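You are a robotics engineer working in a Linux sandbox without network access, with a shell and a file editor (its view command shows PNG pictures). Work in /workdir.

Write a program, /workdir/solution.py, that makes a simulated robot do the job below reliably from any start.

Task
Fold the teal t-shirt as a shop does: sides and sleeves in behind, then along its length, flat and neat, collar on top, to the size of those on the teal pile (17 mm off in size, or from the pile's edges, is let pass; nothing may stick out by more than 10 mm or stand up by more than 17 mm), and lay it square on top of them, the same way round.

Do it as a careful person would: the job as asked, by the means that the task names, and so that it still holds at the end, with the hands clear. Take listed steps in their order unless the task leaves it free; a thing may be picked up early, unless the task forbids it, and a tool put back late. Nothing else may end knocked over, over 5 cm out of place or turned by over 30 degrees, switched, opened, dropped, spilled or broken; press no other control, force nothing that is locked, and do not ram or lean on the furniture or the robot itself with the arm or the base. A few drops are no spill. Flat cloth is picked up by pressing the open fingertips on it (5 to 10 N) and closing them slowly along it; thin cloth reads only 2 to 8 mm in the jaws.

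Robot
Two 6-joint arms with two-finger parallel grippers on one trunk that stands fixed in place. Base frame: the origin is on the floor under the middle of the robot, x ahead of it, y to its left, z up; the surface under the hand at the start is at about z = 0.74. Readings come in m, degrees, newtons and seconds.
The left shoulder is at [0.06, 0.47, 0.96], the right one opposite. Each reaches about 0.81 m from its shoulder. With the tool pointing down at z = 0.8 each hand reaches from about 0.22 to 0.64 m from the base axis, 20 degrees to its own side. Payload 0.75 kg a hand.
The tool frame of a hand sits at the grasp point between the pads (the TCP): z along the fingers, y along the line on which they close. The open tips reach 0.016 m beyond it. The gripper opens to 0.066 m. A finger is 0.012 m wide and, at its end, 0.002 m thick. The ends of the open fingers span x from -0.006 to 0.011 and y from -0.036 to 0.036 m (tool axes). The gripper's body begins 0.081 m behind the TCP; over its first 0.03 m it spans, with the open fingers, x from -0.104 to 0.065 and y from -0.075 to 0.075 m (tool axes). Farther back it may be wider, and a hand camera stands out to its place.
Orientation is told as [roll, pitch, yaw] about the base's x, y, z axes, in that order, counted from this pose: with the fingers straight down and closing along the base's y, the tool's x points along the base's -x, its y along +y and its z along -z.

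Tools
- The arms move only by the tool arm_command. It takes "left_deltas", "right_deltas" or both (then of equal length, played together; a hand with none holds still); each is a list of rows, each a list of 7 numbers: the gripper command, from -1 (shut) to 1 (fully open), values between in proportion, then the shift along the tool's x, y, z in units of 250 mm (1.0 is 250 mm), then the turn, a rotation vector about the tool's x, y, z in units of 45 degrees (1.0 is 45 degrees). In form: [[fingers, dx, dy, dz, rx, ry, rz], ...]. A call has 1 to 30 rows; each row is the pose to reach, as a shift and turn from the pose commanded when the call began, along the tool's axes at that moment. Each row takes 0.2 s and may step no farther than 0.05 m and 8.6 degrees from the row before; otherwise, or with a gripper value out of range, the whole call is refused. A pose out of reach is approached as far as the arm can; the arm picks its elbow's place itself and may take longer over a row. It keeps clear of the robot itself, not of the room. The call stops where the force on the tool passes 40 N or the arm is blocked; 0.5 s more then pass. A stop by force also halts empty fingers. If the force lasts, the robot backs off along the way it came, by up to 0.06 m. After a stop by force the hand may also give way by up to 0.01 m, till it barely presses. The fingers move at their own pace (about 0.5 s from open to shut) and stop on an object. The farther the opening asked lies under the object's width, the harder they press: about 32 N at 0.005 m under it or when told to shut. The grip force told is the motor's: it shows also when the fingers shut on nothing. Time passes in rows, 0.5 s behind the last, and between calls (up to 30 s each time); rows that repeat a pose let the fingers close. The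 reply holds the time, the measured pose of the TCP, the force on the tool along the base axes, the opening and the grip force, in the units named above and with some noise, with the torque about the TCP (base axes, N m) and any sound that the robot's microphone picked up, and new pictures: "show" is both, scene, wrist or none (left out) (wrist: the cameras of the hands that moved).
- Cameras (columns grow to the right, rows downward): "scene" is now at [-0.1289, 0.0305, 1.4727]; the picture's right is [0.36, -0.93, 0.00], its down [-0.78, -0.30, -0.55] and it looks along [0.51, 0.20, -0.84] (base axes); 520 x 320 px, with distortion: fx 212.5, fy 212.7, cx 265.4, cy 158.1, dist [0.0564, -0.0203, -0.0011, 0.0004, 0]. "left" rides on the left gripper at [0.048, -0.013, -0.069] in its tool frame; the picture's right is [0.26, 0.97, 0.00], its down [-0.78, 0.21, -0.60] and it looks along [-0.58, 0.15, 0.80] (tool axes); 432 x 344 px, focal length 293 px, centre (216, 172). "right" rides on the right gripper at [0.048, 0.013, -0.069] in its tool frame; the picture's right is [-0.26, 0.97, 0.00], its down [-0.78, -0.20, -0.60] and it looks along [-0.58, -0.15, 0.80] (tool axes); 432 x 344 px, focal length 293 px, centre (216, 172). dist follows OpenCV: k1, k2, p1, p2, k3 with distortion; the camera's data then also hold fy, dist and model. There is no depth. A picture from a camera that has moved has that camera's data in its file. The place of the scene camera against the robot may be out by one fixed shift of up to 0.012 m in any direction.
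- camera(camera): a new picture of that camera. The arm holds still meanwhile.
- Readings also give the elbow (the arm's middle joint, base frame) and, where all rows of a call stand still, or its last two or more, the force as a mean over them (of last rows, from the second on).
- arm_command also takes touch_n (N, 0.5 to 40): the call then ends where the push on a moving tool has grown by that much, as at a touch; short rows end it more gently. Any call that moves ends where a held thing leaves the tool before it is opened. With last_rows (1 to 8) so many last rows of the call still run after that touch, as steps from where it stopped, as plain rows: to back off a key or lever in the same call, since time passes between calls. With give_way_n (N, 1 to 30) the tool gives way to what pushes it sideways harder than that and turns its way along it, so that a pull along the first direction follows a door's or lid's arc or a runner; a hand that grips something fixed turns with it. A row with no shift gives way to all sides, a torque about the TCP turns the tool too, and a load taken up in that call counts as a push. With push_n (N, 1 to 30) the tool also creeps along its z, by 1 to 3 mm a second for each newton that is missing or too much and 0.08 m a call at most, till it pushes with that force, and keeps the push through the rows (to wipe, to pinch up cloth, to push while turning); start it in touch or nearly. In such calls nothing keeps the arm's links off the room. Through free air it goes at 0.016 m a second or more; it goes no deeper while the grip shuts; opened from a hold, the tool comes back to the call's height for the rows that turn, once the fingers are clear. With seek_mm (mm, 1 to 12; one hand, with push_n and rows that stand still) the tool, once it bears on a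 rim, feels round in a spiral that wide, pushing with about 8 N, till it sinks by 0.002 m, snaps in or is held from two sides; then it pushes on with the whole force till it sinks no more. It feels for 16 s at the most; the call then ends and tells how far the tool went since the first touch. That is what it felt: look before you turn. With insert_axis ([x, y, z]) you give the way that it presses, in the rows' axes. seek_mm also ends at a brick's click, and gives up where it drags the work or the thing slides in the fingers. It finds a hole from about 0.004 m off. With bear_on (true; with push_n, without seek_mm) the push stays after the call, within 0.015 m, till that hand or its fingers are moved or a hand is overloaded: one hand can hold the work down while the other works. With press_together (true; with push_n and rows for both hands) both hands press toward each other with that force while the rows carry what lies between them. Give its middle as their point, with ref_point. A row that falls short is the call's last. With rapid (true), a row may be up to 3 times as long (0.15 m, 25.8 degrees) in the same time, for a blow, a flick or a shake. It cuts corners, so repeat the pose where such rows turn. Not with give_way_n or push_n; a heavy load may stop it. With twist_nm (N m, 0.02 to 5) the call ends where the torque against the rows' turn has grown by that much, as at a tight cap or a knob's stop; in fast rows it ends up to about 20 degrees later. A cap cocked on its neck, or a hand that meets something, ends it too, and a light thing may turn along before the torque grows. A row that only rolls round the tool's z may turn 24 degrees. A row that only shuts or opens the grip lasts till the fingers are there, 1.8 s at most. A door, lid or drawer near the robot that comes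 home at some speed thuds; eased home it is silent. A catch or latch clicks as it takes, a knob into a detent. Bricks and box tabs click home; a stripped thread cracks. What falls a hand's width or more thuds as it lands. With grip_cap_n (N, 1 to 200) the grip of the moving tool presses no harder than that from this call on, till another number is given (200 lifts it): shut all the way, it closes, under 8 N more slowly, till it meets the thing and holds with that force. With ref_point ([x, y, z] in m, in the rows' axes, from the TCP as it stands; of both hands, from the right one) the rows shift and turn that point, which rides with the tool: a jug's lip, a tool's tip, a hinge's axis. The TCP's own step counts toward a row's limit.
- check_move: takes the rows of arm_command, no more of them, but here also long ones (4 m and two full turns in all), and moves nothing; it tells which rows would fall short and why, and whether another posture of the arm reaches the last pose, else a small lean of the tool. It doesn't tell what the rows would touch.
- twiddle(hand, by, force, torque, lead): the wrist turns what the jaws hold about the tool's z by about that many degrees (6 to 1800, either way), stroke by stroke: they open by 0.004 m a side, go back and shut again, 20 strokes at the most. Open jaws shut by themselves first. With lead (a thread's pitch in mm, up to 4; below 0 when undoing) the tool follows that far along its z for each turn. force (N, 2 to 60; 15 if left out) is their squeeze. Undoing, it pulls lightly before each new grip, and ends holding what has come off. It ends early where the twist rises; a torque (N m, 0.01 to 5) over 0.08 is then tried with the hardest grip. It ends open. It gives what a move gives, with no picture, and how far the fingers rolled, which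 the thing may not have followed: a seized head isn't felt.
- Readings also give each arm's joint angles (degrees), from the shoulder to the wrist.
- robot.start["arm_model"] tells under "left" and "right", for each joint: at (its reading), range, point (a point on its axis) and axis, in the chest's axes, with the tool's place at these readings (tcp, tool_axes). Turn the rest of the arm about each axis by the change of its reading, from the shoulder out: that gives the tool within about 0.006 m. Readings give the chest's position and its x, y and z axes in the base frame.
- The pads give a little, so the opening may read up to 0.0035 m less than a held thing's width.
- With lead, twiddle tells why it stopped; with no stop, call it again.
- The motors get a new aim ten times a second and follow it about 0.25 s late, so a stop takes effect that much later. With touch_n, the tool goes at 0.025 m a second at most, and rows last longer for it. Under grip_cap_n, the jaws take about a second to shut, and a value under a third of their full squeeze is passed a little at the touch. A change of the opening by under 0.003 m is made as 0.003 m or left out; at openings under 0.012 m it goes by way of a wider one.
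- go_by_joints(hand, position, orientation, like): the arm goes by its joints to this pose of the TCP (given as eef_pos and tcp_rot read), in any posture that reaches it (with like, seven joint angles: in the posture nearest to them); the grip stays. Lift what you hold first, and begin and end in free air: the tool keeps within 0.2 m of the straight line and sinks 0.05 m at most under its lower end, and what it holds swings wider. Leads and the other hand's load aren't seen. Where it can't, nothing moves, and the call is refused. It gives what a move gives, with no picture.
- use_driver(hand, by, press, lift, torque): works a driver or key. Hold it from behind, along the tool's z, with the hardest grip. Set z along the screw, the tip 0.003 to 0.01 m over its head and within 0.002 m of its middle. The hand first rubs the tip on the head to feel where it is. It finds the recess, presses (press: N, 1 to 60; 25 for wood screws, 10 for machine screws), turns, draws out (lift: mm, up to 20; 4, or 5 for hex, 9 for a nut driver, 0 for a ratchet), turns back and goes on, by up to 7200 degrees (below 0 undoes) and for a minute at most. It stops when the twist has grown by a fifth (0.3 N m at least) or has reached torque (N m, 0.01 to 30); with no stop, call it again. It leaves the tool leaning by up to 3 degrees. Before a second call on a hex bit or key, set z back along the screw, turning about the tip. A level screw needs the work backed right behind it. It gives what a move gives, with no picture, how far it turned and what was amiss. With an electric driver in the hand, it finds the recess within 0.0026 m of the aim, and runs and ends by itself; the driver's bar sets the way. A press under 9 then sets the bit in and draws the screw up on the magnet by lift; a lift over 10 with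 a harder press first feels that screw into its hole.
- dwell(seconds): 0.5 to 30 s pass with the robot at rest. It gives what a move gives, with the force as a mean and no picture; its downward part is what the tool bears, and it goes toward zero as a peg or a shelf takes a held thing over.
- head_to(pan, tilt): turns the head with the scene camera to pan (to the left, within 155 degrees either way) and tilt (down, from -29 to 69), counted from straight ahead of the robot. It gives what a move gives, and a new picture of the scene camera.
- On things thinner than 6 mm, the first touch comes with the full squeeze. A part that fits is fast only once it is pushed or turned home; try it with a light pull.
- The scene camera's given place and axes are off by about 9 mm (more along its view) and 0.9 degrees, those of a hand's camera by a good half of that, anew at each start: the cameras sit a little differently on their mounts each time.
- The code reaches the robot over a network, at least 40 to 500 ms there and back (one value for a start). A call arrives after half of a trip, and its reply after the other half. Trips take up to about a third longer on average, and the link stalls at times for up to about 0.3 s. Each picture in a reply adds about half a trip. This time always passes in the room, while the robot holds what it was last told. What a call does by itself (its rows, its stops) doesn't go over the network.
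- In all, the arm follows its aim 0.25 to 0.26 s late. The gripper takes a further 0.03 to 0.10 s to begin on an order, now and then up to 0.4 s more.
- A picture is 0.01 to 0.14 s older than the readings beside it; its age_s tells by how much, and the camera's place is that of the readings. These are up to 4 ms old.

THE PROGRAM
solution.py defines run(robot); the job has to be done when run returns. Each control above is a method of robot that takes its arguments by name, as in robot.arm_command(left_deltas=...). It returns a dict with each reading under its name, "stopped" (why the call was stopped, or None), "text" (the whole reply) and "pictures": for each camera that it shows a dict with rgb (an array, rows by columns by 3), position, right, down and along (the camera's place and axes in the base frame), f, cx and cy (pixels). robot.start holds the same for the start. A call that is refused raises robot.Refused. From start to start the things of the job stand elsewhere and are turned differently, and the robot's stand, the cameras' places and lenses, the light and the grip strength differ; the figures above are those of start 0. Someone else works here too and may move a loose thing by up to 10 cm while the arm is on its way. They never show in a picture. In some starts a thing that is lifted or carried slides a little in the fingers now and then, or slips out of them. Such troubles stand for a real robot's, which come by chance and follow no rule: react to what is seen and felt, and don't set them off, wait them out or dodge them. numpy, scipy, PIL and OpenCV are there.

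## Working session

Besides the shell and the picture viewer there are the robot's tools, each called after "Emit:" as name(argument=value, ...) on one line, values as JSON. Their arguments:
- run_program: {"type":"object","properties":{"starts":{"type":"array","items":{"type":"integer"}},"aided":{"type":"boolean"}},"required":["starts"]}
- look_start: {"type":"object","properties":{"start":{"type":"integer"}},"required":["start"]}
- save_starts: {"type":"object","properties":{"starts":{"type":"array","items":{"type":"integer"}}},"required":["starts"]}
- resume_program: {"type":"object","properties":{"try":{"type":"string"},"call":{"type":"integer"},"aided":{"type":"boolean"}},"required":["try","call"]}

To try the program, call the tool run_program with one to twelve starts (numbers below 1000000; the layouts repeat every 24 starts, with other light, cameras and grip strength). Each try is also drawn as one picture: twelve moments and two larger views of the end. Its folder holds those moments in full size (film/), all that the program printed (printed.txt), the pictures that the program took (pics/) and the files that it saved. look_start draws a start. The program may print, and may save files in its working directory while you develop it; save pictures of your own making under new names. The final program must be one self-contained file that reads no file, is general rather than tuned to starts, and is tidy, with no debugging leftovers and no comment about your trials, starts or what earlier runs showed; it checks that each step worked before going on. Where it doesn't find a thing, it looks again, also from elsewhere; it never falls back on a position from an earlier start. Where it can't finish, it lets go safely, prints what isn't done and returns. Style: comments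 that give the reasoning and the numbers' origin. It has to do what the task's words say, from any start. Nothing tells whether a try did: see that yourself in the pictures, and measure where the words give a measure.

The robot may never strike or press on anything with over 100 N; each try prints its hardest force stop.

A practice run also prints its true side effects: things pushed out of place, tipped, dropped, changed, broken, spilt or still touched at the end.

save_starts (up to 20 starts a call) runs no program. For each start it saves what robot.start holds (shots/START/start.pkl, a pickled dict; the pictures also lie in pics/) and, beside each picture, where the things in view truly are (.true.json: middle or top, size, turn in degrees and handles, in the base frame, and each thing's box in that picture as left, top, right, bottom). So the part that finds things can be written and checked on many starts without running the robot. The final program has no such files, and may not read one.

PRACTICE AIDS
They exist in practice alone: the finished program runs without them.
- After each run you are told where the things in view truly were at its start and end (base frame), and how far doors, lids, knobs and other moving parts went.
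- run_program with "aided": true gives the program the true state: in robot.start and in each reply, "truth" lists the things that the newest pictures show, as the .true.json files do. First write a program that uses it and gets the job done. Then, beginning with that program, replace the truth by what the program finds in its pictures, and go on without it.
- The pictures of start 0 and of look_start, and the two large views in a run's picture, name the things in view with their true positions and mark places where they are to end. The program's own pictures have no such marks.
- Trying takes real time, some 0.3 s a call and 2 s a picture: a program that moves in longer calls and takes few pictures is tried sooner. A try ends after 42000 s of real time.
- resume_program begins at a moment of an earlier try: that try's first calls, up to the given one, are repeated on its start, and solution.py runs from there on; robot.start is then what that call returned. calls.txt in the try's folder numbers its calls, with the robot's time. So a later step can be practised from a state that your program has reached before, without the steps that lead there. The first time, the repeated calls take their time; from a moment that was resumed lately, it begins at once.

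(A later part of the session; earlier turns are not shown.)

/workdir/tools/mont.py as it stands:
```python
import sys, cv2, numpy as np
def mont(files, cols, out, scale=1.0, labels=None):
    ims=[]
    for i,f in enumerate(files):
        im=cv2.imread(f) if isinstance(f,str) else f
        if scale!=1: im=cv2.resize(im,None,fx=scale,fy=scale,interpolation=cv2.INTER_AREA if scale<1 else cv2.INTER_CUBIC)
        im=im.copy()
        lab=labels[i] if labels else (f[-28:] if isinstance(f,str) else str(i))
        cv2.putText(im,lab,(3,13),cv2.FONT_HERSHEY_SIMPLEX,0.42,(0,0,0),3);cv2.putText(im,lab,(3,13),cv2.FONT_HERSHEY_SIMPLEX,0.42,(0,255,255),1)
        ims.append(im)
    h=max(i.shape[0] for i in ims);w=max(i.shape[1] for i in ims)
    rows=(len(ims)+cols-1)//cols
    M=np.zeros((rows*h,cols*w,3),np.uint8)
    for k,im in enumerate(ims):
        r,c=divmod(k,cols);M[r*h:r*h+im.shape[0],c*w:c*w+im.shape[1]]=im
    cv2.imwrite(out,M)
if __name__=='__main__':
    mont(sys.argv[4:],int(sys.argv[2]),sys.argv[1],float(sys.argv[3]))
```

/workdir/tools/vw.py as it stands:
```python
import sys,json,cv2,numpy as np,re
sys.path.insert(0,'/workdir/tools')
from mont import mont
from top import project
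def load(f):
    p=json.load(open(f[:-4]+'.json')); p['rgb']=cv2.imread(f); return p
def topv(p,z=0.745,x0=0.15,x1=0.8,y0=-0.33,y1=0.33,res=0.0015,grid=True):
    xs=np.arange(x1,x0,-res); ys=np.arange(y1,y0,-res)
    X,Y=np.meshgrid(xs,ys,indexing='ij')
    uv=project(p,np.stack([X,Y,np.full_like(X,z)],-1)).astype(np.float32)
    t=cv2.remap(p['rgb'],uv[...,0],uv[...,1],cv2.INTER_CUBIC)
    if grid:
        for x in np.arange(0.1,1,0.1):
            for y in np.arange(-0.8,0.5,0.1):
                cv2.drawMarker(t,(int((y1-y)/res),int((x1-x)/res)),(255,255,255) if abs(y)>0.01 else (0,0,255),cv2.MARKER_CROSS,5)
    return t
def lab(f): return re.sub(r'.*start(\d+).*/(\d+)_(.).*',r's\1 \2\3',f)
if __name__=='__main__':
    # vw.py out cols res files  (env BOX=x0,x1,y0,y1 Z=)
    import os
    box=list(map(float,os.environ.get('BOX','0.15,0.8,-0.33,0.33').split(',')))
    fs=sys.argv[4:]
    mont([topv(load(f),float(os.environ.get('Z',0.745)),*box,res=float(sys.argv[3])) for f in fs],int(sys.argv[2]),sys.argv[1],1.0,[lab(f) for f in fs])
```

```bash
cd /workdir && sed -n 1,420p src/c_job.py
```

```text
# ---------------------------------------------------------------- the job

PILE_WIDTH, PILE_LENGTH, PILE_HEIGHT = 0.189, 0.229, 0.062
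HALF_BODY, SHIRT_LENGTH = 0.1625, 0.44

# A corner to pinch: where the scene camera sees it, the direction in which it is the outermost bit,
# the way from it to the middle of the grip, the direction of the outer finger, how the hand stands,
# the height of its outline, the most that the jaws may read, and whether it is a rounded right angle.
Corner = namedtuple('Corner', 'place outward inset outer yaw pitch roll opening height thickest shape',
                    defaults=[0.0, 0.0, 0.04, 0.004, 0.02, 'pointed'])


class Frame(namedtuple('Frame', 'origin along')):
    """A level frame; `across` points to the left of `along`."""

    @property
    def across(self):
        return left_of(self.along)

    def at(self, along, across):
        return self.origin + along * self.along + across * self.across

    def of(self, points):
        return (np.asarray(points)[..., :2] - self.origin) @ np.column_stack([self.along, self.across])

    def turn_to(self, other):
        return wrap(heading(other.along) - heading(self.along))

    def toward(self, other, share):
        return Frame(self.origin + (other.origin - self.origin) * share,
                     direction(heading(self.along) + self.turn_to(other) * share))


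# Where both hands reach the pile's near edge, and also a folded shirt that lies beyond it.
BENCH = Frame(np.array([0.345, 0.0]), direction(0))


def print_frame(hills):
    """The frame of a folded shirt, toward its collar, by its print.

    On the pile's shirts the hills lie 50 mm behind the middle. They taper toward the collar, and
    their long axis is 1.9 degrees off the shirt's width.
    """
    middle = hills.mean(0)
    up = np.linalg.svd(hills - middle, full_matrices=False)[2][1]
    along = direction(heading(up * np.sign(np.sum(((hills - middle) @ up) ** 3))) + 1.9)
    return Frame(middle + 0.05 * along, along)


def pile_corners(pile, margin=0.0):
    return np.array([pile.at(a * (PILE_LENGTH / 2 + margin), b * (PILE_WIDTH / 2 + margin)) for a in (-1, 1) for b in (-1, 1)])


class Job:
    def __init__(self, robot):
        self.robot = robot
        self.arms = Arms(robot)
        self.correction = {camera: np.zeros(6) for camera in ('scene', *HANDS)}
        self.pile = self.home = None
        self.laid = None        # once the shirt lies on the pile: the pile's frame within that of the shirt's print

    # ---- looking

    def view(self, camera):
        return View(self.arms.reading['pictures'][camera], self.correction[camera])

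    def look_down(self, place, height):
        """The right hand's view from 0.38 m straight above; the hand is turned round, as its camera looks ahead."""
        axes = pitched(bearing('right', place) - 150, -37)
        camera = axes @ np.array([0.048, 0.013, -0.069 - TIP])
        station = {'right': Pose(over(place, height + 0.38) - camera, axes, OPEN)}
        self.arms.move(station, station, show='wrist')
        return self.view('right')

    def stand_back(self, *before, hands=HANDS):
        """Takes the hands up and aside, where they hide neither the shirt nor the pile."""
        aside = {h: Pose(np.array([0.3, 0.45 * SIDE[h], 1.12]), pitched(-20 * SIDE[h], 25), OPEN) for h in hands}
        if self.arms.move(*before, aside, show='scene'):
            return
        for hand in hands:
            self.arms.free(hand, aside[hand])
        self.arms.move(aside, show='scene')

    def shirt(self, height=0.005):
        """The shirt's outline in the newest scene picture."""
        pile = np.array([over(corner, z) for corner in pile_corners(self.pile, 0.02) for z in (0, PILE_HEIGHT)])
        patches = self.view('scene').patches(grid_round((0.56, -0.2), (0.36, 0.65), 0.002), height, pile)
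        if not patches or area(patches[0]) < 0.008:
            raise Trouble('the shirt is not in view')
        return patches[0]

    def calibrate(self):
        """Finds how the cameras sit, by showing them the shut fingertips at places all over the table."""
        self.stand_back()
        self.arms.reading = self.robot.head_to(pan=-15, tilt=47)
        empty = self.view('scene')
        tips, pixels, close_ups = [], [], {hand: [] for hand in HANDS}
        for places in (((0.27, 0.22), (0.27, -0.15)), ((0.42, 0.2), (0.45, -0.2)), ((0.58, 0.15), (0.6, -0.2)),
                       ((0.55, 0.03), (0.66, -0.42)), ((0.27, 0.05), (0.6, -0.6))):
            station = {h: reaching(h, over(place, 0.12), pitched(-70 * SIDE[h], 30), gap=0.0)
                       for h, place in zip(HANDS, places)}
            self.arms.move(station, station, show='both')
            for hand in HANDS:
                close_ups[hand].append(self.arms.reading['pictures'][hand])
                pixel = fingertip_pixel(self.view('scene'), empty, self.arms.pose(hand))
                if pixel is not None:
                    tips.append(visible_tip(self.arms.pose(hand)))
                    pixels.append(pixel)
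        if tips:
            self.correction['scene'] = scene_correction(empty.picture, np.array(tips), np.array(pixels))
        for hand in HANDS:
            self.correction[hand] = wrist_correction(close_ups[hand], self.arms.pose(hand))
        self.stand_back()

    def folded(self, height, near=None):
        """The frame of the folded shirt nearest to a place, or else of the one that is best centred on its print."""
        view = self.view('scene')
        found = [(print_frame(hills), outline.mean(0) if near is None else near)
                 for outline in view.patches(grid_round((0.5, -0.2), (0.36, 0.65), 0.002), height) if area(outline) > 0.015
                 for hills in white_hills(view, outline, height)]
        found = [(np.linalg.norm(frame.origin - place), frame) for frame, place in found]
        if not found or min(found)[0] > 0.15:
            raise Trouble('no folded shirt with its print on top is in view')
        return min(found)[1]

    def find_pile(self, near=None):
        if self.laid is None:
            self.pile = self.folded(PILE_HEIGHT - 0.003, near)
        else:
            top = self.folded(PILE_HEIGHT + 0.018, near)
            self.pile = Frame(top.at(*self.laid.origin), direction(heading(top.along) + heading(self.laid.along)))

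    # ---- gripping

    def grip_axes(self, hand, corner, place, roll):
        return leaned(level(hand, over(place, 0.002), corner.yaw, abs(corner.pitch)), corner.outer, roll)

    def corner_close_up(self, hand, corner):
        """The corner as the hand's own camera sees it, or None."""
        window = 0.05 if corner.shape == 'rounded' else 0.035
        patches = self.view(hand).patches(grid_round(corner.place, 0.07, 0.001), corner.height)
        if corner.shape == 'rounded':
            inside = tuple(corner.place - 0.03 * corner.outward)
            patches = sorted(patches, key=lambda p: cv2.pointPolygonTest(p.astype(np.float32), inside, True))[-1:]
        near = [p[np.linalg.norm(p - corner.place, axis=1) < window] for p in patches]
        if not any(len(p) for p in near):
            return None
        near = np.concatenate(near)
        if corner.shape == 'straight':
            offsets = Frame(corner.place, corner.outward).of(near)
            offsets = offsets[np.abs(offsets[:, 1]) < 0.008]
            found = corner.place + max(offsets[:, 0], default=window) * corner.outward
        elif corner.shape == 'rounded':
            sides = [direction(heading(corner.outward) + turn) for turn in (-45, 45)]
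            found = sum((near @ side).max() * side for side in sides)
        else:
            found = farthest(near, corner.outward)
        return found if np.linalg.norm(found - corner.place) < window - 0.004 else None

    def pinch(self, corners, hover=0.035, via=()):
        """Pinches corners off the table, {hand: Corner}; a hand that misses aims anew."""
        arms = self.arms
        corners = dict(corners)
        for attempt, extra_roll in enumerate((0, 4, -3, 7)):
            axes = {h: self.grip_axes(h, c, c.place + c.inset, c.roll + extra_roll) for h, c in corners.items()}

            def above(height, gap=None):
                return {h: Pose(over(c.place + c.inset, height), axes[h], gap) for h, c in corners.items()}
            arms.move(*([*via, above(hover + 0.04, OPEN)] if attempt == 0 else []), above(hover + 0.007, OPEN), show='wrist')
            for hand, corner in corners.items():
                found = self.corner_close_up(hand, corner)
                if found is None:
                    raise Trouble('a corner is not where it was seen')
                corners[hand] = corner._replace(place=found)
            # The soft joints trail their aim by millimetres: take that out on the way down, twice.
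            for height in (0.024, 0.011):
                station = {}
                for hand, corner in corners.items():
                    trail = arms.tip(hand) - arms.aim[hand].tip
                    lead = axes[hand][:2, 2] * 0.008
                    station[hand] = Pose(over(corner.place + corner.inset - lead, height) - 0.9 * trail, axes[hand], corner.opening)
                arms.move(station, show='wrist' if height < 0.02 else 'none')
            # Press, then close along the table; a hair's shift in each row keeps it to its 0.2 s.
            closing = [{h: Pose(p.tip + 0.0006 * (i % 2 == 0) * p.axes[:, 0], p.axes, share * p.gap) for h, p in station.items()}
                       for i, share in enumerate((0.6, 0.2, 0, 0, 0))]
            arms.move(*[station] * 3, *closing, push_n=min(5 + 2 * attempt, 8), show='both')
            for hand, corner in list(corners.items()):
                if not arms.holds(hand):
                    corners[hand] = corner._replace(inset=corner.inset - 0.003 * corner.outer)
                elif arms.reading[hand + '_finger_gap'] > corner.thickest and attempt < 2:
                    corners[hand] = corner._replace(inset=corner.inset + 0.004 * corner.outer)
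                else:
                    del corners[hand]
            if not corners:
                return
            arms.move({h: Pose(arms.aim[h].tip + 0.012 * UP, arms.aim[h].axes, 0.02) for h in corners})
        raise Trouble('the cloth does not come into the fingers')

    def carry(self, *stations, **options):
        """Moves with cloth in the hands and checks that it is still there."""
        done = self.arms.move(*stations, **options)
        if not all(self.arms.holds(hand) for hand in stations[0]):
            raise Trouble('the cloth slipped out of the fingers')
        if not done:
            raise Trouble('a move was cut short')

    def let_go(self, sweep=np.zeros(2), hands=HANDS):
        """Opens a little, brushes the pinched end flat in the direction of sweep, and stands back."""
        held = {hand: self.arms.aim[hand] for hand in hands}
        self.stand_back(*({h: reaching(h, p.tip + np.append(sweep * share + [0, aside * SIDE[h]], rise), p.axes, gap=gap)
                           for h, p in held.items()}
                          for share, rise, aside, gap in ((0, 0.001, 0, 0.012), (0.5, 0.002, 0, 0.025), (1, 0.004, 0, None),
                                                          (1, 0.07, 0, None), (1, 0.14, 0.06, None))), hands=hands)

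    # ---- the steps

    def spread(self, ways=(140, -100)):
        """Lifts the heap by its outermost bits, shakes it out and draws it onto the table."""
        heap = self.shirt(0.01)
        corners = {}
        for hand, outward in zip(HANDS, map(direction, ways)):
            place = farthest(heap, outward)
            inward = unit(heap.mean(0) - place)
            yaw = bearing(hand, place)
            corners[hand] = Corner(place, outward, 0.018 * inward, -inward, yaw, pitch=14, opening=0.055)
        self.pinch(corners, hover=0.06)

        def apart(x, half, height, pitch, yaw=50, y=0.0, turn=0):
            return {h: reaching(h, over((x, y) + SIDE[h] * half * direction(90 + turn), height),
                                pitched(turn - SIDE[h] * yaw, pitch)) for h in HANDS}
        off = {h: Pose(self.arms.tip(h) + [0, 0.01 * SIDE[h], 0.09], self.arms.aim[h].axes) for h in HANDS}
        self.carry(off, apart(0.458, 0.18, 0.42, 50), apart(0.458, 0.216, 0.42, 50))
        shakes = [apart(0.458, 0.206, 0.5, 50), apart(0.458, 0.186, 0.36, 50)] * 2
        self.carry(*shakes, apart(0.458, 0.206, 0.42, 50), apart(0.458, 0.216, 0.42, 50), step=0.149, turn=25, rapid=True)
        self.carry(apart(0.635, 0.214, 0.33, 58, 35, 0.012, -12), apart(0.393, 0.218, 0.055, 20, 50, 0.063, -12),
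                   apart(0.315, 0.219, 0.017, 15, 50, 0.08, -12))
        self.let_go()

    def lay_crosswise(self):
        """Hangs the shirt by one side's cuff and hem corner and draws it face down across the table."""
        outline = self.shirt()
        hem_left, hem_right = farthest(outline, direction(28)), farthest(outline, direction(-52))
        if abs(np.linalg.norm(hem_left - hem_right) - 2 * HALF_BODY) > 0.03:
            raise Trouble('the shirt did not come open')
        leftward = unit(hem_left - hem_right)
        ahead = -left_of(leftward)
        outward = unit(farthest(outline, -leftward) - (hem_right - 0.22 * ahead + 0.05 * leftward))
        cuff = farthest(outline, outward)
        self.pinch({'left': Corner(cuff, outward, -P['cuff'] * outward, outward, bearing('left', cuff), pitch=14,
                                   opening=0.034, thickest=0.0045),
                    'right': Corner(hem_right, unit(ahead - leftward), 0.007 * leftward - 0.014 * ahead, -leftward, 20)},
                   via=[{'left': reaching('left', over((0.30, 0.0), 0.16), pitched(-60), 15),
                         'right': reaching('right', over((0.52, -0.2), 0.16), pitched(25), 15)}])

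        def hanging(x, height, lean=0, hem_ahead=0.0, hem_lower=0.083, twist=0, span=P['span']):
            half = math.sqrt(span ** 2 - hem_lower ** 2) / 2
            return {'left': reaching('left', over((x, 0.01 + half), height), pitched(twist - 75), lean),
                    'right': reaching('right', over((x + hem_ahead, 0.01 - half), height - hem_lower), pitched(-60), lean)}
        off = {h: Pose(self.arms.tip(h) + 0.055 * UP, self.arms.aim[h].axes) for h in HANDS}
        rising = {'left': reaching('left', over((0.31, 0.03), 0.24), pitched(-66), 25),
                  'right': reaching('right', over((0.56, -0.14), 0.18), pitched(0), 25)}
        self.carry(off, rising, hanging(0.46, 0.40, 25, 0.03), hanging(0.50, 0.52, 45), step=0.045, show='scene')
        # A twist of the cuff lets the shoulders swing open where they still lie over the back.
        self.carry(hanging(0.50, 0.52, 45, twist=80), hanging(0.50, 0.52, 45), show='scene')
        self.carry(hanging(0.70, 0.51, 60), hanging(0.70, 0.47, 60), step=0.04, show='scene')
        self.carry(hanging(0.48, 0.33, 25, 0.015, 0.08, span=P['span2']), hanging(0.25, 0.19, 0, 0.025, 0.072, span=0.32), step=0.04, show='scene')

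    def fold_near_side(self):
        """Lays the side that still hangs from the hands over onto the shirt's back."""
        middle = (self.arms.tip('left') + self.arms.tip('right'))[:2] / 2
        point, normal = edge(self.shirt(), np.array([1.0, 0.0]), middle + [0.22, -0.06], 0.08)
        frame = Frame(point - HALF_BODY * normal, -left_of(normal))
        along = frame.of(middle)[0]
        fold, cuff, hem = 0.097, 0.225, 0.142

        def sides(at_cuff, at_hem):
            return {'left': reaching('left', over(frame.at(along - 0.1575, at_cuff[0]), at_cuff[1]), pitched(-90)),
                    'right': reaching('right', over(frame.at(along + 0.1575, at_hem[0]), at_hem[1]), pitched(-80))}
        self.carry(sides((-fold - 0.02, cuff - fold), (-fold - 0.005, hem - fold + 0.005)),
                   sides((-fold + 0.04, 0.8 * (cuff - fold)), (-fold + 0.015, hem - fold)),
                   sides((cuff - 2 * fold, 0.016), (hem - 2 * fold, 0.014)), step=0.03, show='both')
        self.let_go(0.012 * frame.across)

    def press(self, stations, push, step):
        """Presses the fingertips on the shirt and slides them through the stations; the table is slippery."""
        def raised(station):
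            return {h: reaching(h, p.tip + 0.09 * UP, p.axes, gap=p.gap) for h, p in station.items()}
        done = (self.arms.move(raised(stations[0]), stations[0])
                and self.arms.move(*[stations[0]] * 9, *stations[1:], stations[-1], step=step, push_n=push, show='both'))
        self.stand_back(raised({h: self.arms.aim[h] for h in stations[0]}), hands=tuple(stations[0]))
        return done

    def body_frame(self, outline):
        """The frame of the crosswise shirt, from its far side seam, with the origin at the collar; and its length."""
        hem = farthest(outline, direction(-45))
        point, normal = edge(outline, np.array([1.0, 0.0]), hem + [0, 0.11], 0.09)
        frame = Frame(point - HALF_BODY * normal, -left_of(normal))
        ends = frame.of(outline)[:, 0]
        return Frame(frame.at(ends.min(), 0), frame.along), np.ptp(ends)

    def smooth(self):
        """Pulls out the pleat that hanging leaves at the armpit, and brings the far sleeve within reach."""
        frame, length = self.body_frame(self.shirt())
        goal = Frame(np.array([0.335, 0.14]), direction(P['psi']))

        def pressed(frame, length):
            return {'left': Pose(over(frame.at(0.055, 0.01), 0.014), pitched(-50), 0.0),
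                    'right': Pose(over(frame.at(length - 0.06, 0.01), 0.014), pitched(50), 0.0)}
        self.press([pressed(frame, length), pressed(goal, SHIRT_LENGTH + P['pull'])], 6, 0.015)

    def near_fold_frame(self):
        outline = self.shirt()
        middle = (outline.min(0) + outline.max(0)) / 2
        point, normal = edge(outline, np.array([-1.0, 0.0]), middle, 0.18)
        return outline, Frame(point - normal * PILE_WIDTH / 2, left_of(normal))

    def fold_far_side(self):
        """Folds the far side and its sleeve in, so that a strip as wide as the pile is left."""
        outline, frame = self.near_fold_frame()
        along, across = frame.along, frame.across
        to_cuff, to_hem = unit(across - 0.35 * along), unit(across + along)
        hem_part = outline[frame.of(outline)[:, 0] > 0.1]
        yaw = heading(along)
        self.pinch({'left': Corner(farthest(outline, to_cuff), to_cuff, 0.012 * along - 0.016 * across, across, yaw + 22, roll=2),
                    'right': Corner(farthest(hem_part, to_hem), to_hem, -0.007 * across - 0.014 * along, across, yaw, roll=2)})
        _, frame = self.near_fold_frame()
        (cuff_along, cuff), (hem_along, hem) = (frame.of(self.arms.tip(hand)) for hand in HANDS)
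        # The strip tapers a little, so that its hem half will lie hidden under its collar half.
        cuff_end, hem_fold = 2 * P['fold'] - cuff, P['hemfold']
        hem_end = 2 * hem_fold - hem

        def sides(at_cuff, at_hem, twist, lean):
            return {'left': reaching('left', over(frame.at(cuff_along, at_cuff[0]), at_cuff[1]),
                                     leaned(pitched(yaw + twist), -across, lean)),
                    'right': reaching('right', over(frame.at(hem_along, at_hem[0]), at_hem[1]), leaned(pitched(yaw), -across, lean))}
        self.carry(sides((cuff - 0.04, 0.05), (hem - 0.012, 0.035), 15, 0), sides((hem_fold, 0.08), (hem_fold + 0.005, 0.072), 0, 0),
                   sides((cuff_end + 0.05, 0.06), (hem_end + 0.025, 0.058), -10, P['flean'] / 2),
                   sides((cuff_end, 0.022), (hem_end, 0.018), -15, P['flean']), step=0.03, show='both')
        self.let_go(-0.012 * frame.across)

    def rectangle(self, along, reach, height=0.006):
        """The folded shirt's frame, length and width; along is roughly its long direction."""
        outline = self.shirt(height)
        middle = outline.mean(0)
        (left, left_normal), (right, right_normal) = (edge(outline, side * left_of(along), middle, reach) for side in (1, -1))
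        frame = Frame((left + right) / 2, -left_of(unit(left_normal - right_normal)))
        ends = frame.of(outline)[:, 0]
        return (Frame(frame.at((ends.min() + ends.max()) / 2, 0), frame.along), np.ptp(ends),
                (left - right) @ frame.across)

    def fold_length(self):
        """Lays the collar end over, a little beyond the hem."""
        frame, length, width = self.rectangle(direction(P['psi']), 0.17)
        outline = self.shirt()
        yaw = heading(frame.along)
        pitch = {'left': 0, 'right': -18}       # the hands' bodies have to clear each other
        corners = {}
        for hand in HANDS:
            outward = unit(SIDE[hand] * frame.across - frame.along)
            corners[hand] = Corner(farthest(outline, outward), outward, 0.006 * frame.along - 0.02 * SIDE[hand] * frame.across,
                                   -frame.along, yaw + 90 * SIDE[hand], pitch=pitch[hand], roll=4)
        # They turn while they are still well apart.
        self.pinch(corners, via=[{h: Pose(over(c.place + [0, 0.1 * SIDE[h]], 0.16), pitched(c.yaw, c.pitch)) for h, c in corners.items()}])
        grips = {hand: frame.of(self.arms.tip(hand)) for hand in HANDS}
        start = np.mean([grip[0] for grip in grips.values()])

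        def collar(along, height, lean=0):
            return {h: reaching(h, over(frame.at(along + grips[h][0] - start, grips[h][1]), height),
                                leaned(pitched(yaw + 90 * SIDE[h], pitch[h]), frame.along, lean)) for h in HANDS}
        self.carry(collar(start, 0.08), collar(start - P['back'], 0.24), step=0.035, show='both')
        hem = edge(self.shirt(), frame.along, frame.at(0.0, 0), 0.05)[0]
        end = frame.of(hem)[0] + P['beyond']
        say('HEM', hem, frame.of(hem), start)
        self.carry(collar(end - 0.22, 0.23), collar(end - 0.09, 0.11, 4), collar(end, 0.025, 8), step=0.035, show='both')
        self.let_go(0.025 * frame.along)
        return Frame(frame.at(end - 0.1, 0), frame.along)

    def slide(self, way, height, push, hands=HANDS, behind=0.0, skew=0, part=0.012):
        """Presses shut fingers on a thing and slides it through the frames of way.

        Two hands stand side by side, this far behind its middle and askew by this angle. They lean
        apart, so pressing brings their tips together; parting them by as much keeps cloth taut.
        """
        frames = [a.toward(b, share) for a, b in zip(way, way[1:]) for share in np.arange(0, 1, 0.2)] + [way[-1]]
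        pair = len(hands) - 1
        stations = []
        for i, frame in enumerate(frames):
            yaw, half = heading(frame.along) + skew, 0.065 + part * min(1, i / 2)
            stations.append({h: reaching(h, over(frame.at(-behind, 0) + pair * SIDE[h] * half * direction(yaw + 90), height),
                                         pitched(yaw), 18 * pair, 0.0) for h in hands})
        return self.press(stations, push, 0.03)

    def make_room(self):
        """Slides the pile aside where it stands in the way of the hem."""
        overlap = pile_corners(self.pile)[:, 1].max() + 0.36
        if overlap > 0:
            goal = Frame(self.pile.origin - [0, overlap + 0.015], self.pile.along)
            self.slide([self.pile, goal], PILE_HEIGHT + 0.012, 10, ('right',))
            self.find_pile(goal.origin)

    def package(self, near):
        frame = self.folded(0.018, near)
        return Frame(frame.at(-0.015, 0), frame.along)

    def stage(self, near):
        """Turns the folded shirt's crease toward the robot and slides it out beyond the bench."""
        turned, goal = (Frame(BENCH.at(ahead, 0), BENCH.along) for ahead in (0.135, 0.275))
        self.slide([self.package(near), turned], 0.03, 4, behind=0.01, skew=40)
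        self.slide([self.package(turned.origin), goal], 0.03, 4, behind=0.05, part=0.006)

    def fetch_pile(self):
        """Slides the pile onto the bench."""
        self.find_pile(self.pile.origin)
        way = [Frame(np.array(place), self.pile.along) for place in ((0.365, -0.28), (0.36, -0.165))]
        self.slide([self.pile, *way], PILE_HEIGHT + 0.012, 10, ('right',))
        self.find_pile(way[-1].origin)
        self.slide([self.pile, Frame(BENCH.at(0, -0.12), BENCH.along), BENCH], PILE_HEIGHT + 0.012, 6)
        self.find_pile(BENCH.origin)
```

```bash
cd /workdir && sed -n 420,507p src/c_job.py && echo ------- && cat src/z_dev.py && echo ------- && cat exp/g2.py && echo ------- && cat exp/k2.py && echo ---- && cat build.sh && ls exp tools && ls runs | tail -30
```

```text
    def tow_onto_pile(self):
        """Takes the folded shirt by both ends of its crease and tows it onto the pile."""
        arms, pile = self.arms, self.pile
        shirt = self.package(BENCH.at(0.275, 0))
        say('SHIRT', short(shirt), 'PILE', short(self.pile))

        def crease_ends(frame, height):
            return {h: Corner(frame.at(-0.115, 0.09 * SIDE[h]), unit(SIDE[h] * frame.across - frame.along),
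                              P['bite'] * frame.along - 0.02 * SIDE[h] * frame.across, -frame.along,
                              heading(frame.along) + 90 * SIDE[h], pitch=-14, roll=2, opening=0.045, height=height, shape='rounded')
                    for h in HANDS}

        def holding(frame, half, height, lean=0):
            return {h: reaching(h, over(frame.at(0, half * SIDE[h]), height),
                                leaned(pitched(heading(frame.along) + (90 - lean / 2) * SIDE[h], -14), -frame.along, lean)) for h in HANDS}
        # The pile's corners are looked at from where the hands will let go, so the arms' own errors cancel.
        edge_ = Frame(pile.at(-0.11, 0), pile.along)
        arms.move(holding(edge_, 0.12, 0.22), *[holding(edge_, 0.065, 0.125)] * 2, show='wrist')
        ends = [self.corner_close_up(hand, corner) for hand, corner in crease_ends(pile, 0.052).items()]
        if any(end is None for end in ends):
            raise Trouble('the pile is not where it was seen')
        goal = Frame((ends[0] + ends[1]) / 2, pile.along)
        corners = crease_ends(shirt, 0.015)
        self.pinch(corners, hover=0.075, via=[holding(Frame(shirt.at(-0.12, 0), shirt.along), 0.075, 0.14)])
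        left, right = (arms.tip(hand)[:2] for hand in HANDS)
        start, half = Frame((left + right) / 2, -left_of(unit(left - right))), np.linalg.norm(left - right) / 2

        def at(along, height, lean=0):
            return holding(Frame(goal.at(along, 0), goal.along), half, height, lean)
        self.carry(holding(start, half, 0.07), at(0.255, 0.13), at(0.19, P['high'], 10), step=0.025, show='both')
        tell(self, 'edge')
        self.carry(at(0.09, P['high'], 15), step=0.025, show='both')
        tell(self, 'mid')
        self.carry(at(0.03, 0.12, P['lean']), at(P['end'], 0.085, P['lean']), step=0.02, show='both')
        tell(self, 'down')
        self.let_go(-0.012 * goal.along)
        top = self.folded(PILE_HEIGHT + 0.018, pile.origin)
        self.laid = Frame(top.of(pile.origin), direction(top.turn_to(pile)))

    def shove(self, hand, goal):
        """Pushes the pile's lowest shirt toward goal with both open fingertips; False if no side can be reached.

        Pressing on top would slide the folded shirt off; pushed from below, it rides along.
        """
        pile = self.pile
        way = goal.origin - pile.origin
        side = max((-90, 0, 90), key=lambda side: way @ direction(heading(pile.toward(goal, 0.5).along) + side))
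        depth, breadth = (PILE_WIDTH / 2, PILE_LENGTH / 2) if side else (PILE_LENGTH / 2, PILE_WIDTH / 2)
        ahead = way @ direction(heading(pile.toward(goal, 0.5).along) + side)
        if ahead < 0.008:
            return False
        # It follows the fingers up to 25 degrees askew and round a bend of 0.13 m radius.
        stroke = min(ahead, 0.25)
        turn = np.clip(pile.turn_to(goal) * stroke / ahead, *np.degrees([-stroke / 0.13, stroke / 0.13]))
        push = Frame(pile.origin, direction(heading(pile.along) + side + turn / 2))
        skew = np.clip(push.of(goal.origin)[1] / ahead, -0.47, 0.47)
        end = Frame(push.at(stroke, skew * stroke), direction(heading(pile.along) + turn))
        # The line of the push has to pass the middle by the bend's curvature times (0.1 m) squared.
        offset = np.clip(-depth * skew - 0.01 * math.radians(turn) / stroke, 0.045 - breadth, breadth - 0.045)

        def station(share, clear=0.0, height=0.012):
            frame = pile.toward(end, share)
            yaw = heading(frame.along) + side
            return {hand: Pose(over(Frame(frame.origin, direction(yaw)).at(-depth - clear, offset), height), pitched(yaw, 24), OPEN)}
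        for pose in (station(0, 0.04, 0.15)[hand], station(0, 0.04)[hand], station(1)[hand]):
            if (slack(hand, pose.tip, pose.axes) < 0 or abs(twist(hand, pose)) > 165
                    or np.linalg.norm((pose.tip - SHOULDER[hand])[:2]) < 0.22):
                say('NO WAY', side, pose.tip, slack(hand, pose.tip, pose.axes), twist(hand, pose))
                return False
        done = (self.arms.move(station(0, 0.04, 0.15), station(0, 0.04, 0.02))
                and self.arms.move(*map(station, (0, 0.25, 0.5, 0.75, 1, 1)), step=0.02, turn=5))
        last = self.arms.aim[hand]
        back = np.append(-0.03 * direction(heading(end.along) + side), 0.005)
        self.stand_back(*({hand: last._replace(tip=last.tip + back + rise * UP)} for rise in (0, 0.15)), hands=(hand,))
        self.find_pile(end.origin)
        say('SHOVE', side, short(end), short(self.pile))
        return done

    def return_pile(self):
        """Pushes the pile back to its place; the left hand brings it to where the right one gets behind it."""
        if self.pile.origin[1] > -0.1:
            self.shove('left', Frame(self.pile.origin * [1, 0] + [0, -0.195], self.pile.along))
        for _ in range(6):
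            if np.linalg.norm(self.home.origin - self.pile.origin) < 0.012 or not self.shove('right', self.home):
                break
        if np.linalg.norm(self.home.origin - self.pile.origin) > 0.04 or abs(self.pile.turn_to(self.home)) > 25:
            raise Trouble('the pile is not back in its place')
-------

# ======================= development harness (not part of the final program)
import inspect, pickle, time, os
LOGF = open('log.txt', 'w')
def say(*a): print(*[np.round(x, 4).tolist() if isinstance(x, np.ndarray) else x for x in a], file=LOGF, flush=True)
def things(r):
    t = r.get('truth'); return (t['things'] if isinstance(t, dict) else t) or []
def true_shirt(r):
    t = [x for x in things(r) if x['name'] == 'teal t-shirt']; return t[0] if t else None
def variant(batch):
    for k in range(100):
        try: os.close(os.open(f'/tmp/variant_{batch}_{k}', os.O_CREAT | os.O_EXCL)); return k
        except FileExistsError: pass
class Tap:
    def __init__(s, robot):
        s.r = robot; s.start = robot.start; s.Refused = robot.Refused; s.t0 = time.time(); s.log = [('start', dict(robot.start), None)]; s.notes = []
    def __getattr__(s, name):
        def call(**kw):
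            f = inspect.currentframe().f_back; names = []; arms = None
            while f and f.f_code.co_name not in ('run', 'core_run'):
                if f.f_code.co_name == 'move': arms = f.f_locals.get('self'); rows = f.f_locals['rows']; last = f.f_locals['last']
                elif not f.f_code.co_name.startswith(('<', 'wrapped')): names.append(f.f_code.co_name)
                f = f.f_back
            r = getattr(s.r, name)(**kw)
            hs = [h for h in HANDS if h + '_deltas' in kw]
            tag = '.'.join(names[::-1]) + ('!' if 'push_n' in kw else '') + ' ' + ('both' if len(hs) == 2 else hs[0] if hs else name)
            s.log.append((tag, dict(r), {h: tuple(rows[h][last]) for h in hs} if arms else None))
            say(f"[{len(s.log)-1}] {tag} t={r.get('time_s')} real={time.time()-s.t0:.0f}", r.get('stopped') or '', [l for l in r['text'].split('\n') if 'reach' in l or 'sound' in l] or '')
            for h in hs:
                R = tool_axes(r[h + '_tcp_rot']); tip = np.array(r[h + '_eef_pos']) + TIP * R[:, 2]
                m = min(slack(h, p.tip, p.axes) for p in rows[h][1:])
                say('    ', h, 'tip', tip, r[h + '_tcp_rot'], 'err', np.round(1000 * (tip - rows[h][last].tip)).astype(int), 'F', r[h + '_contact_force'], 'gap', r[h + '_finger_gap'], f'!!slack {m:.3f}' if m < -0.002 else '', f"!!j7 {r[h+'_joint angles'][6]}" if abs(r[h+'_joint angles'][6])>168 else '')
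            t = true_shirt(r)
            if t: say('     shirt', t['own_corners'], t['neck'], t['top_z'])
            return r
        return call
    def save(s): pickle.dump(s.log, open('log.pkl', 'wb'))

import glob
def resumed(robot,run):
    for d in glob.glob(f'/workdir/runs/{run}_start*'):
        if f"t={robot.start['time_s']} " not in open(d+'/log.txt').read(): continue
        for i,(t,r,c) in enumerate(pickle.load(open(d+'/log.pkl','rb'))):
            if r['time_s']==robot.start['time_s'] and np.allclose(r['left_eef_pos'],robot.start['left_eef_pos'],atol=0.0006) and np.allclose(r['right_eef_pos'],robot.start['right_eef_pos'],atol=0.0006):
                j=Job(robot); j.correction,p=pickle.load(open(d+'/state.pkl','rb')); j.pile=Frame(*p)
                pickle.dump((j.correction,tuple(j.pile)),open('state.pkl','wb'))
                if c: j.arms.aim.update({h:Pose(*p) for h,p in c.items()})
                j.arms.reading=r
                return j,int(d.split('start')[-1]),t
def tell(j,tag=''):
    r=j.arms.reading; T=true_shirt(r); p=[x for x in things(r) if x['name'].startswith('fold') and x['centre'][2]>0.785]
    if T and p:
        f=Frame(np.array(p[0]['centre'][:2]),direction(p[0]['yaw']+90)); c=np.array(T['corners'])
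        say('TELL',tag,p[0]['centre'],p[0]['yaw'],np.round(1000*np.c_[f.of(c),c[:,2]-0.802]).astype(int).tolist(),T['top_z'])
def slabs(j,tag):
    S=sorted([x for x in things(j.arms.reading) if x['name'].startswith('fold')],key=lambda x:-x['centre'][2])
    say('SLABS',tag,[(x['centre'][0],x['centre'][1],x['yaw']+90) for x in S])
def _spy(name):
    f=getattr(Job,name)
    def wrapped(self,*a,**k):
        r=f(self,*a,**k); say('  >',name,*[x for x in a if isinstance(x,str)],*([a[1].place] if name=='corner_close_up' else []),'->',short(r)); return r
    setattr(Job,name,wrapped)
def short(r):
    if isinstance(r,Frame): return f"F({r.origin[0]:.3f},{r.origin[1]:.3f},{heading(r.along):.1f})"
    if isinstance(r,tuple): return ' '.join(short(x) for x in r)
    return str(np.round(r,4)) if isinstance(r,(float,np.ndarray)) else str(r)
for n in ('corner_close_up','rectangle','body_frame','folded'): _spy(n)
def run(robot):
    t=Tap(robot)
    try: job(t)
    except Trouble as e: say('TROUBLE',e); print('TROUBLE',e)
    finally: t.save()
-------
P=dict(span=0.315,span2=0.315,cuff=0.006,pull=0.025,psi=-80,fold=0.0895,hemfold=0.072,flean=16,back=0.12,beyond=0.033,bite=0.008,high=0.16,lean=15,end=0.006)
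def peek(j,tag,place=None):
    j.look_down(j.pile.origin if place is None else place,0.03); slabs(j,tag); tell(j,tag); j.stand_back()
def job(robot):
    k=variant('g2')
    if k%2: P.update(span=0.29,span2=0.305)
    say('variant',k,P)
    j=Job(robot); robot.job=j
    j.calibrate(); j.find_pile(); j.home=j.pile; j.make_room()
    pickle.dump((j.correction,tuple(j.pile)),open('state.pkl','wb'))
    j.spread(); j.lay_crosswise(); j.fold_near_side(); j.smooth()
    if j.body_frame(j.shirt())[1]<0.43: j.smooth()
    j.fold_far_side(); f=j.fold_length(); j.stage(f.origin); j.fetch_pile()
    j.tow_onto_pile(); peek(j,'laid'); j.return_pile(); peek(j,'end')
-------
P=dict(psi=-80,lat=0.02,bite=0.006,opening=0.04,taut=0.004,back=0.09,high=0.215,beyond=0.03,lean=8,diag=0,sweep=0.025)

def shift_strip(self):
    frame,length,width=self.rectangle(direction(P['psi']),0.17)
    now=Frame(frame.at(-length/2,0),frame.along); goal=Frame(np.array([0.385,0.125]),direction(P['psi']))
    def pressed(frame,length):
        return {'left':Pose(over(frame.at(0.09,0),0.03),pitched(-50),0.0),'right':Pose(over(frame.at(length-0.07,0),0.02),pitched(50),0.0)}
    self.press([pressed(now,length),pressed(goal,length+0.012)],5,0.015)
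def fold_length(self):
    frame, length, width = self.rectangle(direction(P['psi']), 0.17)
    outline = self.shirt()
    yaw = heading(frame.along)
    pitch = {'left': 2, 'right': 20}
    corners = {}
    for hand in HANDS:
        outward = unit(SIDE[hand] * frame.across - 0.8*frame.along)
        corners[hand] = Corner(farthest(outline, outward), outward, P['bite'] * frame.along - P['lat'] * SIDE[hand] * frame.across,
                               -frame.along, yaw + 90, pitch=pitch[hand], roll=4, opening=P['opening'],height=0.008)
    self.pinch(corners, via=[{h: Pose(over(c.place + [0, 0.1 * SIDE[h]], 0.16), pitched(c.yaw, c.pitch)) for h, c in corners.items()}])
    grips = {hand: frame.of(self.arms.tip(hand)) for hand in HANDS}
    start = np.mean([grip[0] for grip in grips.values()])
    say('GRIPS',grips['left'],grips['right'],length,width)
    def collar(along, height, lean=0):
        return {h: reaching(h, over(frame.at(along + grips[h][0] - start, grips[h][1]+SIDE[h]*P['taut']), height),
                            leaned(pitched(yaw + 90, pitch[h]), frame.along, lean)) for h in HANDS}
    self.carry(collar(start-0.02, 0.06), collar(start - P['back'], P['high']), step=0.035, show='both')
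    hem=frame.of(np.array(true_shirt(self.arms.reading)['own_corners'][:2]))[:,0].mean()
    end = hem + P['beyond']
    say('HEM', hem, start, [frame.of(self.arms.tip(h)) for h in HANDS],[self.arms.tip(h)[2] for h in HANDS])
    self.carry(collar(end - 0.2, P['high']), collar(end - 0.11, 0.125, 0), step=0.03, show='both')
    self.carry(collar(end - 0.045, 0.062, 4), collar(end, 0.028, P['lean']), step=0.03, show='both')
    self.let_go(P['sweep'] * frame.along)
    return Frame(frame.at(end - 0.1, 0), frame.along)
def job(robot):
    j,s,t=resumed(robot,'04[4-9]'); say('variant',s,P)
    j.stand_back()
    if 'far_side' in t: shift_strip(j)
    f=fold_length(j); j.look_down(f.origin,0.02); j.stand_back()
----
#!/bin/bash
cd /workdir; cat src/a_base.py src/b_vision.py src/c_job.py src/z_dev.py exp/$1.py > solution.py; python3 -m py_compile solution.py && python3 -m pyflakes solution.py 2>/dev/null | grep -v "unused\|multiple" ; rm -f /tmp/variant_$1_*
exp:
c1.py
c2.py
e1.py
e2.py
e3.py
e4.py
e5.py
e6.py
e7.py
e8.py
e9.py
f1.py
f2.py
f3.py
f4.py
g1.py
g2.py
h1.py
h2.py
h3.py
h4.py
k1.py
k2.py
lib0.py
lib1.py
lib2.py
m1.py
params.txt
t1.py
t2.py
t3.py

tools:
core.py
crop.py
cuffs.py
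dry.py
miss.py
mont.py
pics.py
pilefit.py
pinches.py
seq.py
snaps.py
t1.py
t2.py
top.py
vw.py
043_start10
043_start11
043_start12
043_start13
043_start2
043_start4
043_start6
043_start7
043_start8
043_start9
044_start0
044_start1
044_start10
044_start11
044_start12
044_start13
044_start2
044_start4
044_start6
044_start7
044_start8
044_start9
045_start4
046_start7
047_start4
048_start7
049_start4
050_start4
051_start4
052_start7
```

```bash
cd /workdir && cat tools/pics.py tools/seq.py tools/cuffs.py tools/core.py; cat tools/dry.py | head -120
```

```text
# pics.py out cols scale run cam tagregex[:k] [starts]   -> montage of pictures in log.pkl; cam 'top' = rectified scene
import sys,pickle,re,glob,os,cv2,numpy as np
sys.path.insert(0,'/workdir/tools')
from mont import mont
from vw import topv
out,cols,scale,run=sys.argv[1],int(sys.argv[2]),float(sys.argv[3]),sys.argv[4]
specs=sys.argv[5].split(',')
ds=sorted(glob.glob(f'/workdir/runs/{run}_start*'),key=lambda d:int(d.split('start')[-1]))
if len(sys.argv)>6: ds=[f'/workdir/runs/{run}_start{s}' for s in sys.argv[6].split(',')]
box=list(map(float,os.environ.get('BOX','0.18,0.72,-0.29,0.29').split(',')))
crop=os.environ.get('CROP')
ims=[];labs=[]
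for d in ds:
    try: L=pickle.load(open(d+'/log.pkl','rb'))
    except Exception as e: continue
    v=open(d+'/log.txt').readline().split()[1:2]
    for sp in specs:
        cam,tag,*k=sp.split(':')
        c={'top':'scene','s':'scene','l':'left','r':'right','tl':'left','tr':'right'}[cam]
        hits=[(t,r['pictures'][c]) for t,r,_ in L if re.search(tag,t) and c in (r.get('pictures') or {})]
        if k:
            try: hits=[hits[int(k[0])]]
            except IndexError: hits=[]
        if not hits and len(specs)>1 and ims: ims.append(np.zeros_like(ims[-1])); labs.append('')
        for t,p in hits:
            p=dict(p); p['rgb']=np.ascontiguousarray(p['rgb'][...,::-1])
            if cam[0]=='t': im=topv(p,float(os.environ.get('Z',0.745)),*box,res=0.002/scale)
            else:
                im=p['rgb']
                if crop: x0,y0,x1,y1=map(int,crop.split(',')); im=im[y0:y1,x0:x1]
                im=cv2.resize(im,None,fx=scale,fy=scale,interpolation=cv2.INTER_AREA if scale<1 else cv2.INTER_CUBIC)
            ims.append(im); labs.append(f"s{d.split('start')[-1]} v{''.join(v)} {t}")
mont(ims,cols,out,1.0,labs)
# seq.py out cols scale 'cam:tag[:k],...' dir dir ...   montage over explicit run dirs (prefix numbers)
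import sys,pickle,re,glob,os,cv2,numpy as np
sys.path.insert(0,'/workdir/tools')
from mont import mont
from vw import topv
out,cols,scale=sys.argv[1],int(sys.argv[2]),float(sys.argv[3]); specs=sys.argv[4].split(',')
box=list(map(float,os.environ.get('BOX','0.18,0.72,-0.29,0.29').split(',')))
ims=[];labs=[]
for pre in sys.argv[5:]:
  for d in sorted(glob.glob(f'/workdir/runs/{pre}*'),key=lambda d:int(d.split('start')[-1])):
    try: L=pickle.load(open(d+'/log.pkl','rb'))
    except Exception: continue
    for sp in specs:
        cam,tag,*k=sp.split(':')
        c={'top':'scene','s':'scene','l':'left','r':'right','tl':'left','tr':'right'}[cam]
        hits=[(t,r['pictures'][c]) for t,r,_ in L if re.search(tag,t) and c in (r.get('pictures') or {})]
        if k:
            try: hits=[hits[int(k[0])]]
            except IndexError: hits=[]
            if not hits: ims.append(np.zeros((10,10,3),np.uint8)); labs.append('')
        for t,p in hits:
            p=dict(p); p['rgb']=np.ascontiguousarray(p['rgb'][...,::-1])
            im=topv(p,float(os.environ.get('Z',0.75)),*box,res=0.002/scale) if cam[0]=='t' else cv2.resize(p['rgb'],None,fx=scale*0.75,fy=scale*0.75,interpolation=cv2.INTER_AREA)
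            ims.append(im); labs.append(f"{os.path.basename(d).replace('_start',' s')} {t.replace('job.','')}")
mont(ims,cols,out,1.0,labs)
exec(open('tools/core.py').read())
for run in sys.argv[1:]:
  for s,L in logs(run):
    idx=[i for i,(t,r,c) in enumerate(L) if 'fold_length' in t and ('pinch!' in t or 'carry' in t or 'let_go' in t)]
    if not any('carry' in L[i][0] for i in idx): continue
    idx=[i for i in idx if 'pinch!' not in L[i][0] or 'carry' in L[i+1][0]]
    r0=L[idx[0]][1]; T=true_shirt(r0); hem=np.mean(T['own_corners'][:2],0)[:2]; mid=(pose_of(r0,'left').tip+pose_of(r0,'right').tip)/2
    al=unit(hem-mid[:2]); print(run,s,'psi',round(heading(al)))
    for i in idx:
        t,r,c=L[i]; T=true_shirt(r)
        if not T: continue
        if 'let_go' not in t: mid=(pose_of(r,'left').tip+pose_of(r,'right').tip)/2
        f=Frame(mid[:2],al); P_=np.array(T['own_corners']+[T['neck']]); q=np.round(1000*np.c_[f.of(P_),P_[:,2]-mid[2]]).astype(int)
        print('   %-28s h=%3d'%(t[16:],1000*(mid[2]-0.74)),'hemL',q[0],'hemR',q[1],'cuffR',q[2],'cuffL',q[3],'neck',q[4],'top',T['top_z'],r['left_finger_gap'],r['right_finger_gap'])
import glob,pickle,numpy as np,cv2,sys
sys.path.insert(0,'/workdir/tools')
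from mont import mont
for f in sorted(glob.glob('/workdir/src/[a-y]_*.py')): exec(compile(open(f).read(),f,'exec'))
def logs(run,starts=None):
    for d in sorted(glob.glob(f'/workdir/runs/{run}_start*'),key=lambda d:int(d.split('start')[-1])):
        s=int(d.split('start')[-1])
        if starts and s not in starts: continue
        try: yield s,pickle.load(open(d+'/log.pkl','rb'))
        except FileNotFoundError: pass
def things(r):
    t = r.get('truth'); return (t['things'] if isinstance(t, dict) else t) or []
def true_shirt(r):
    t = [x for x in things(r) if x['name'] == 'teal t-shirt']; return t[0] if t else None
def true_pile(L):
    for _,r,_ in L:
        for x in things(r):
            if x['name'].startswith('folded') and x['centre'][2]>0.785: return x
def pose_of(r,h):
    R=tool_axes(r[h+'_tcp_rot']); return Pose(np.array(r[h+'_eef_pos'])+TIP*R[:,2],R)
np.set_printoptions(precision=4,suppress=True,linewidth=200)
# dry run of the later steps with made-up perception; flags joint limits and hand-hand clearance
import sys; sys.path.insert(0,'tools')
exec(open('tools/core.py').read())
import inspect,re,os
exec(re.match(r'P=.*',open(f'exp/{sys.argv[1]}.py').read()).group(0))
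say=lambda *a:None; tell=say; short=str
if len(sys.argv)>2:
  for s,L in logs('043',[0]):
    for t,r,c in L[-3:]+L[5:7]:
        for h in HANDS: p=pose_of(r,h); print(np.round(posture(h,p.tip,p.axes),2),r[h+'_joint angles'])
def cloud(p):
    pts=[(x,y,z) for x in (-0.104,-0.05,0,0.065) for y in (-0.075,0,0.075) for z in (-0.081,-0.111) if not (abs(y)>0 and x<-0.06)]+[(0.065,0,-0.056)]+[(0,0,z) for z in (-0.15,-0.2)]
    return p.tip-TIP*p.axes[:,2]+np.array(pts)@p.axes.T
def inside(q,p):
    l=(q-(p.tip-TIP*p.axes[:,2]))@p.axes
    d=np.maximum(np.maximum(np.array([-0.05,-0.075,-0.2])-l,l-np.array([0.065,0.075,-0.081])),0); return np.linalg.norm(d,axis=1).min()
class Mock:
    def __init__(s):
        s.start=dict(pickle.load(open('shots/0/start.pkl','rb'))); s.r=dict(s.start); s.worst={}
    def arm_command(s,show=None,**kw):
        f=inspect.currentframe().f_back; rows=f.f_locals['rows']; first,last=f.f_locals['first'],f.f_locals['last']; names=[]
        while f.f_back: names.append(f.f_code.co_name); f=f.f_back
        tag='.'.join(n for n in names[::-1] if n not in('move','go'))
        w=s.worst.setdefault(tag,dict(slack=1,j7=0,bend=180,gap=1,near=1,low=1))
        now={h:pose_of(s.r,h) for h in HANDS}
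        for i in range(first+1,last+1):
            for h in rows:
                p=rows[h][i]; now[h]=p; sp,d,b,t=posture(h,p.tip,p.axes)
                w['slack']=min(w['slack'],slack(h,p.tip,p.axes)); w['j7']=max(w['j7'],abs(t)); w['bend']=min(w['bend'],b)
                w['near']=min(w['near'],np.linalg.norm((p.tip-SHOULDER[h])[:2])); w['low']=min(w['low'],cloud(p)[:,2].min()-TABLE)
            g=min(inside(cloud(now['left']),now['right']),inside(cloud(now['right']),now['left'])); w['gap']=min(w['gap'],g)
            if os.environ.get('V') and re.search(os.environ['V'],tag) and s.v and i%2==0: print(tag[-14:],*[f"{h[0]} {np.round(now[h].tip,3)} z{np.round(now[h].axes[:2,2],2)} {np.round(posture(h,now[h].tip,now[h].axes)[2:])}" for h in HANDS],round(g,3))
        for h in rows:
            p=rows[h][last]; s.r[h+'_eef_pos']=p.tip-TIP*p.axes[:,2]; s.r[h+'_tcp_rot']=Rotation.from_matrix(p.axes@np.diag([-1.,1,-1])).as_euler('xyz',degrees=True)
            s.r[h+'_finger_gap']=max(p.gap,0.003)
        s.r.update(stopped=None,text=''); return dict(s.r)
def poly(f,pts):
    pts=np.array([f.at(*p) for p in pts]); return np.concatenate([np.linspace(a,b,int(np.linalg.norm(a-b)/0.002)+1) for a,b in zip(pts,np.roll(pts,-1,0))])
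def go(home,psi,dy=0):
    j=Job(M); j.pile=j.home=home; j.stand_back(); j.corner_close_up=lambda h,c:c.place
    f=Frame(np.array([0.335,0.13+dy]),direction(psi))
    out=[poly(f,[(0,0.05),(0.03,0.16),(0.095,0.245),(0.17,0.2),(0.15,0.1625),(0.44,0.1625),(0.44,-0.095),(0.02,-0.095),(0,-0.05)])]
    j.shirt=lambda *a:out[0]
    st={'pile':home,'pkg':None}
    def slide(way,height,*a,**k):
        st['pile' if height>0.05 else 'pkg']=way[-1]; return Job.slide(j,way,height,*a,**k)
    j.slide=slide
    def folded(height,near=None):
        if height<0.03: return Frame(st['pkg'].at(0.015,0),st['pkg'].along)
        fr=inspect.currentframe().f_back.f_back
        if 'end' in fr.f_locals and fr.f_code.co_name=='shove': st['pile']=fr.f_locals['end']
        return st['pile']
    j.folded=folded
    j.make_room(); j.fold_far_side()
    out[0]=poly(f,[(0,0.05),(0.02,0.09),(0.44,0.075),(0.44,-0.095),(0.02,-0.095),(0,-0.05)])
    carry=j.carry
    def c2(*a,**k):
        carry(*a,**k); out[0]=poly(f,[(0.05,0.09),(0.24-P['back'],0.075),(0.24-P['back'],-0.095),(0.05,-0.095)])
    j.carry=c2; st['pkg']=j.fold_length(); j.carry=carry
    j.stage(st['pkg'].origin); j.fetch_pile(); j.tow_onto_pile()
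    try: j.return_pile()
    except Trouble as e: print(e)
    return st
M=Mock()
H=[(0.45,-0.39,-4),(0.5,-0.49,-1),(0.357,-0.59,-27),(0.54,-0.53,12),(0.473,-0.405,33),(0.427,-0.647,-22),(0.325,-0.515,20),(0.545,-0.595,-29),(0.4,-0.423,-29),(0.579,-0.627,-22),(0.392,-0.64,13),(0.354,-0.384,8),(0.58,-0.38,-33),(0.32,-0.38,-33),(0.58,-0.65,33)]
for i,(x,y,h) in enumerate(H):
    M.v=i==int(os.environ.get('I',1)); st=go(Frame(np.array([x,y]),direction(h)),P['psi']+(-5,0,5)[i%3],(-0.01,0.005)[i%2]); print((x,y,h),np.round(1000*(st['pile'].origin-[x,y])),round(heading(st['pile'].along)-h),end=' | ')
print('\npkg')
for t,w in M.worst.items(): print(f'{t:50s}',{k:round(float(v),3) for k,v in w.items()})
```

```bash
cd /workdir && ls runs/052_start7 runs/052_start7/film | head -50 && python3 tools/pics.py v/a.png 4 1.0 044 'top:fold_far_side.let_go:-1' && python3 tools/seq.py v/b.png 5 1.0 's:fold_length.carry,top:let_go:-1,r:look_down' 051 052 044_start2
```

```text
runs/052_start7:
calls.txt
film
film.png
log.pkl
log.txt
pics
printed.txt
solution.py
state.pkl

runs/052_start7/film:
00_97s.png
01_102s.png
02_103s.png
03_113s.png
04_126s.png
05_129s.png
06_131s.png
07_133s.png
08_135s.png
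09_143s.png
10_151s.png
11_151s.png
```

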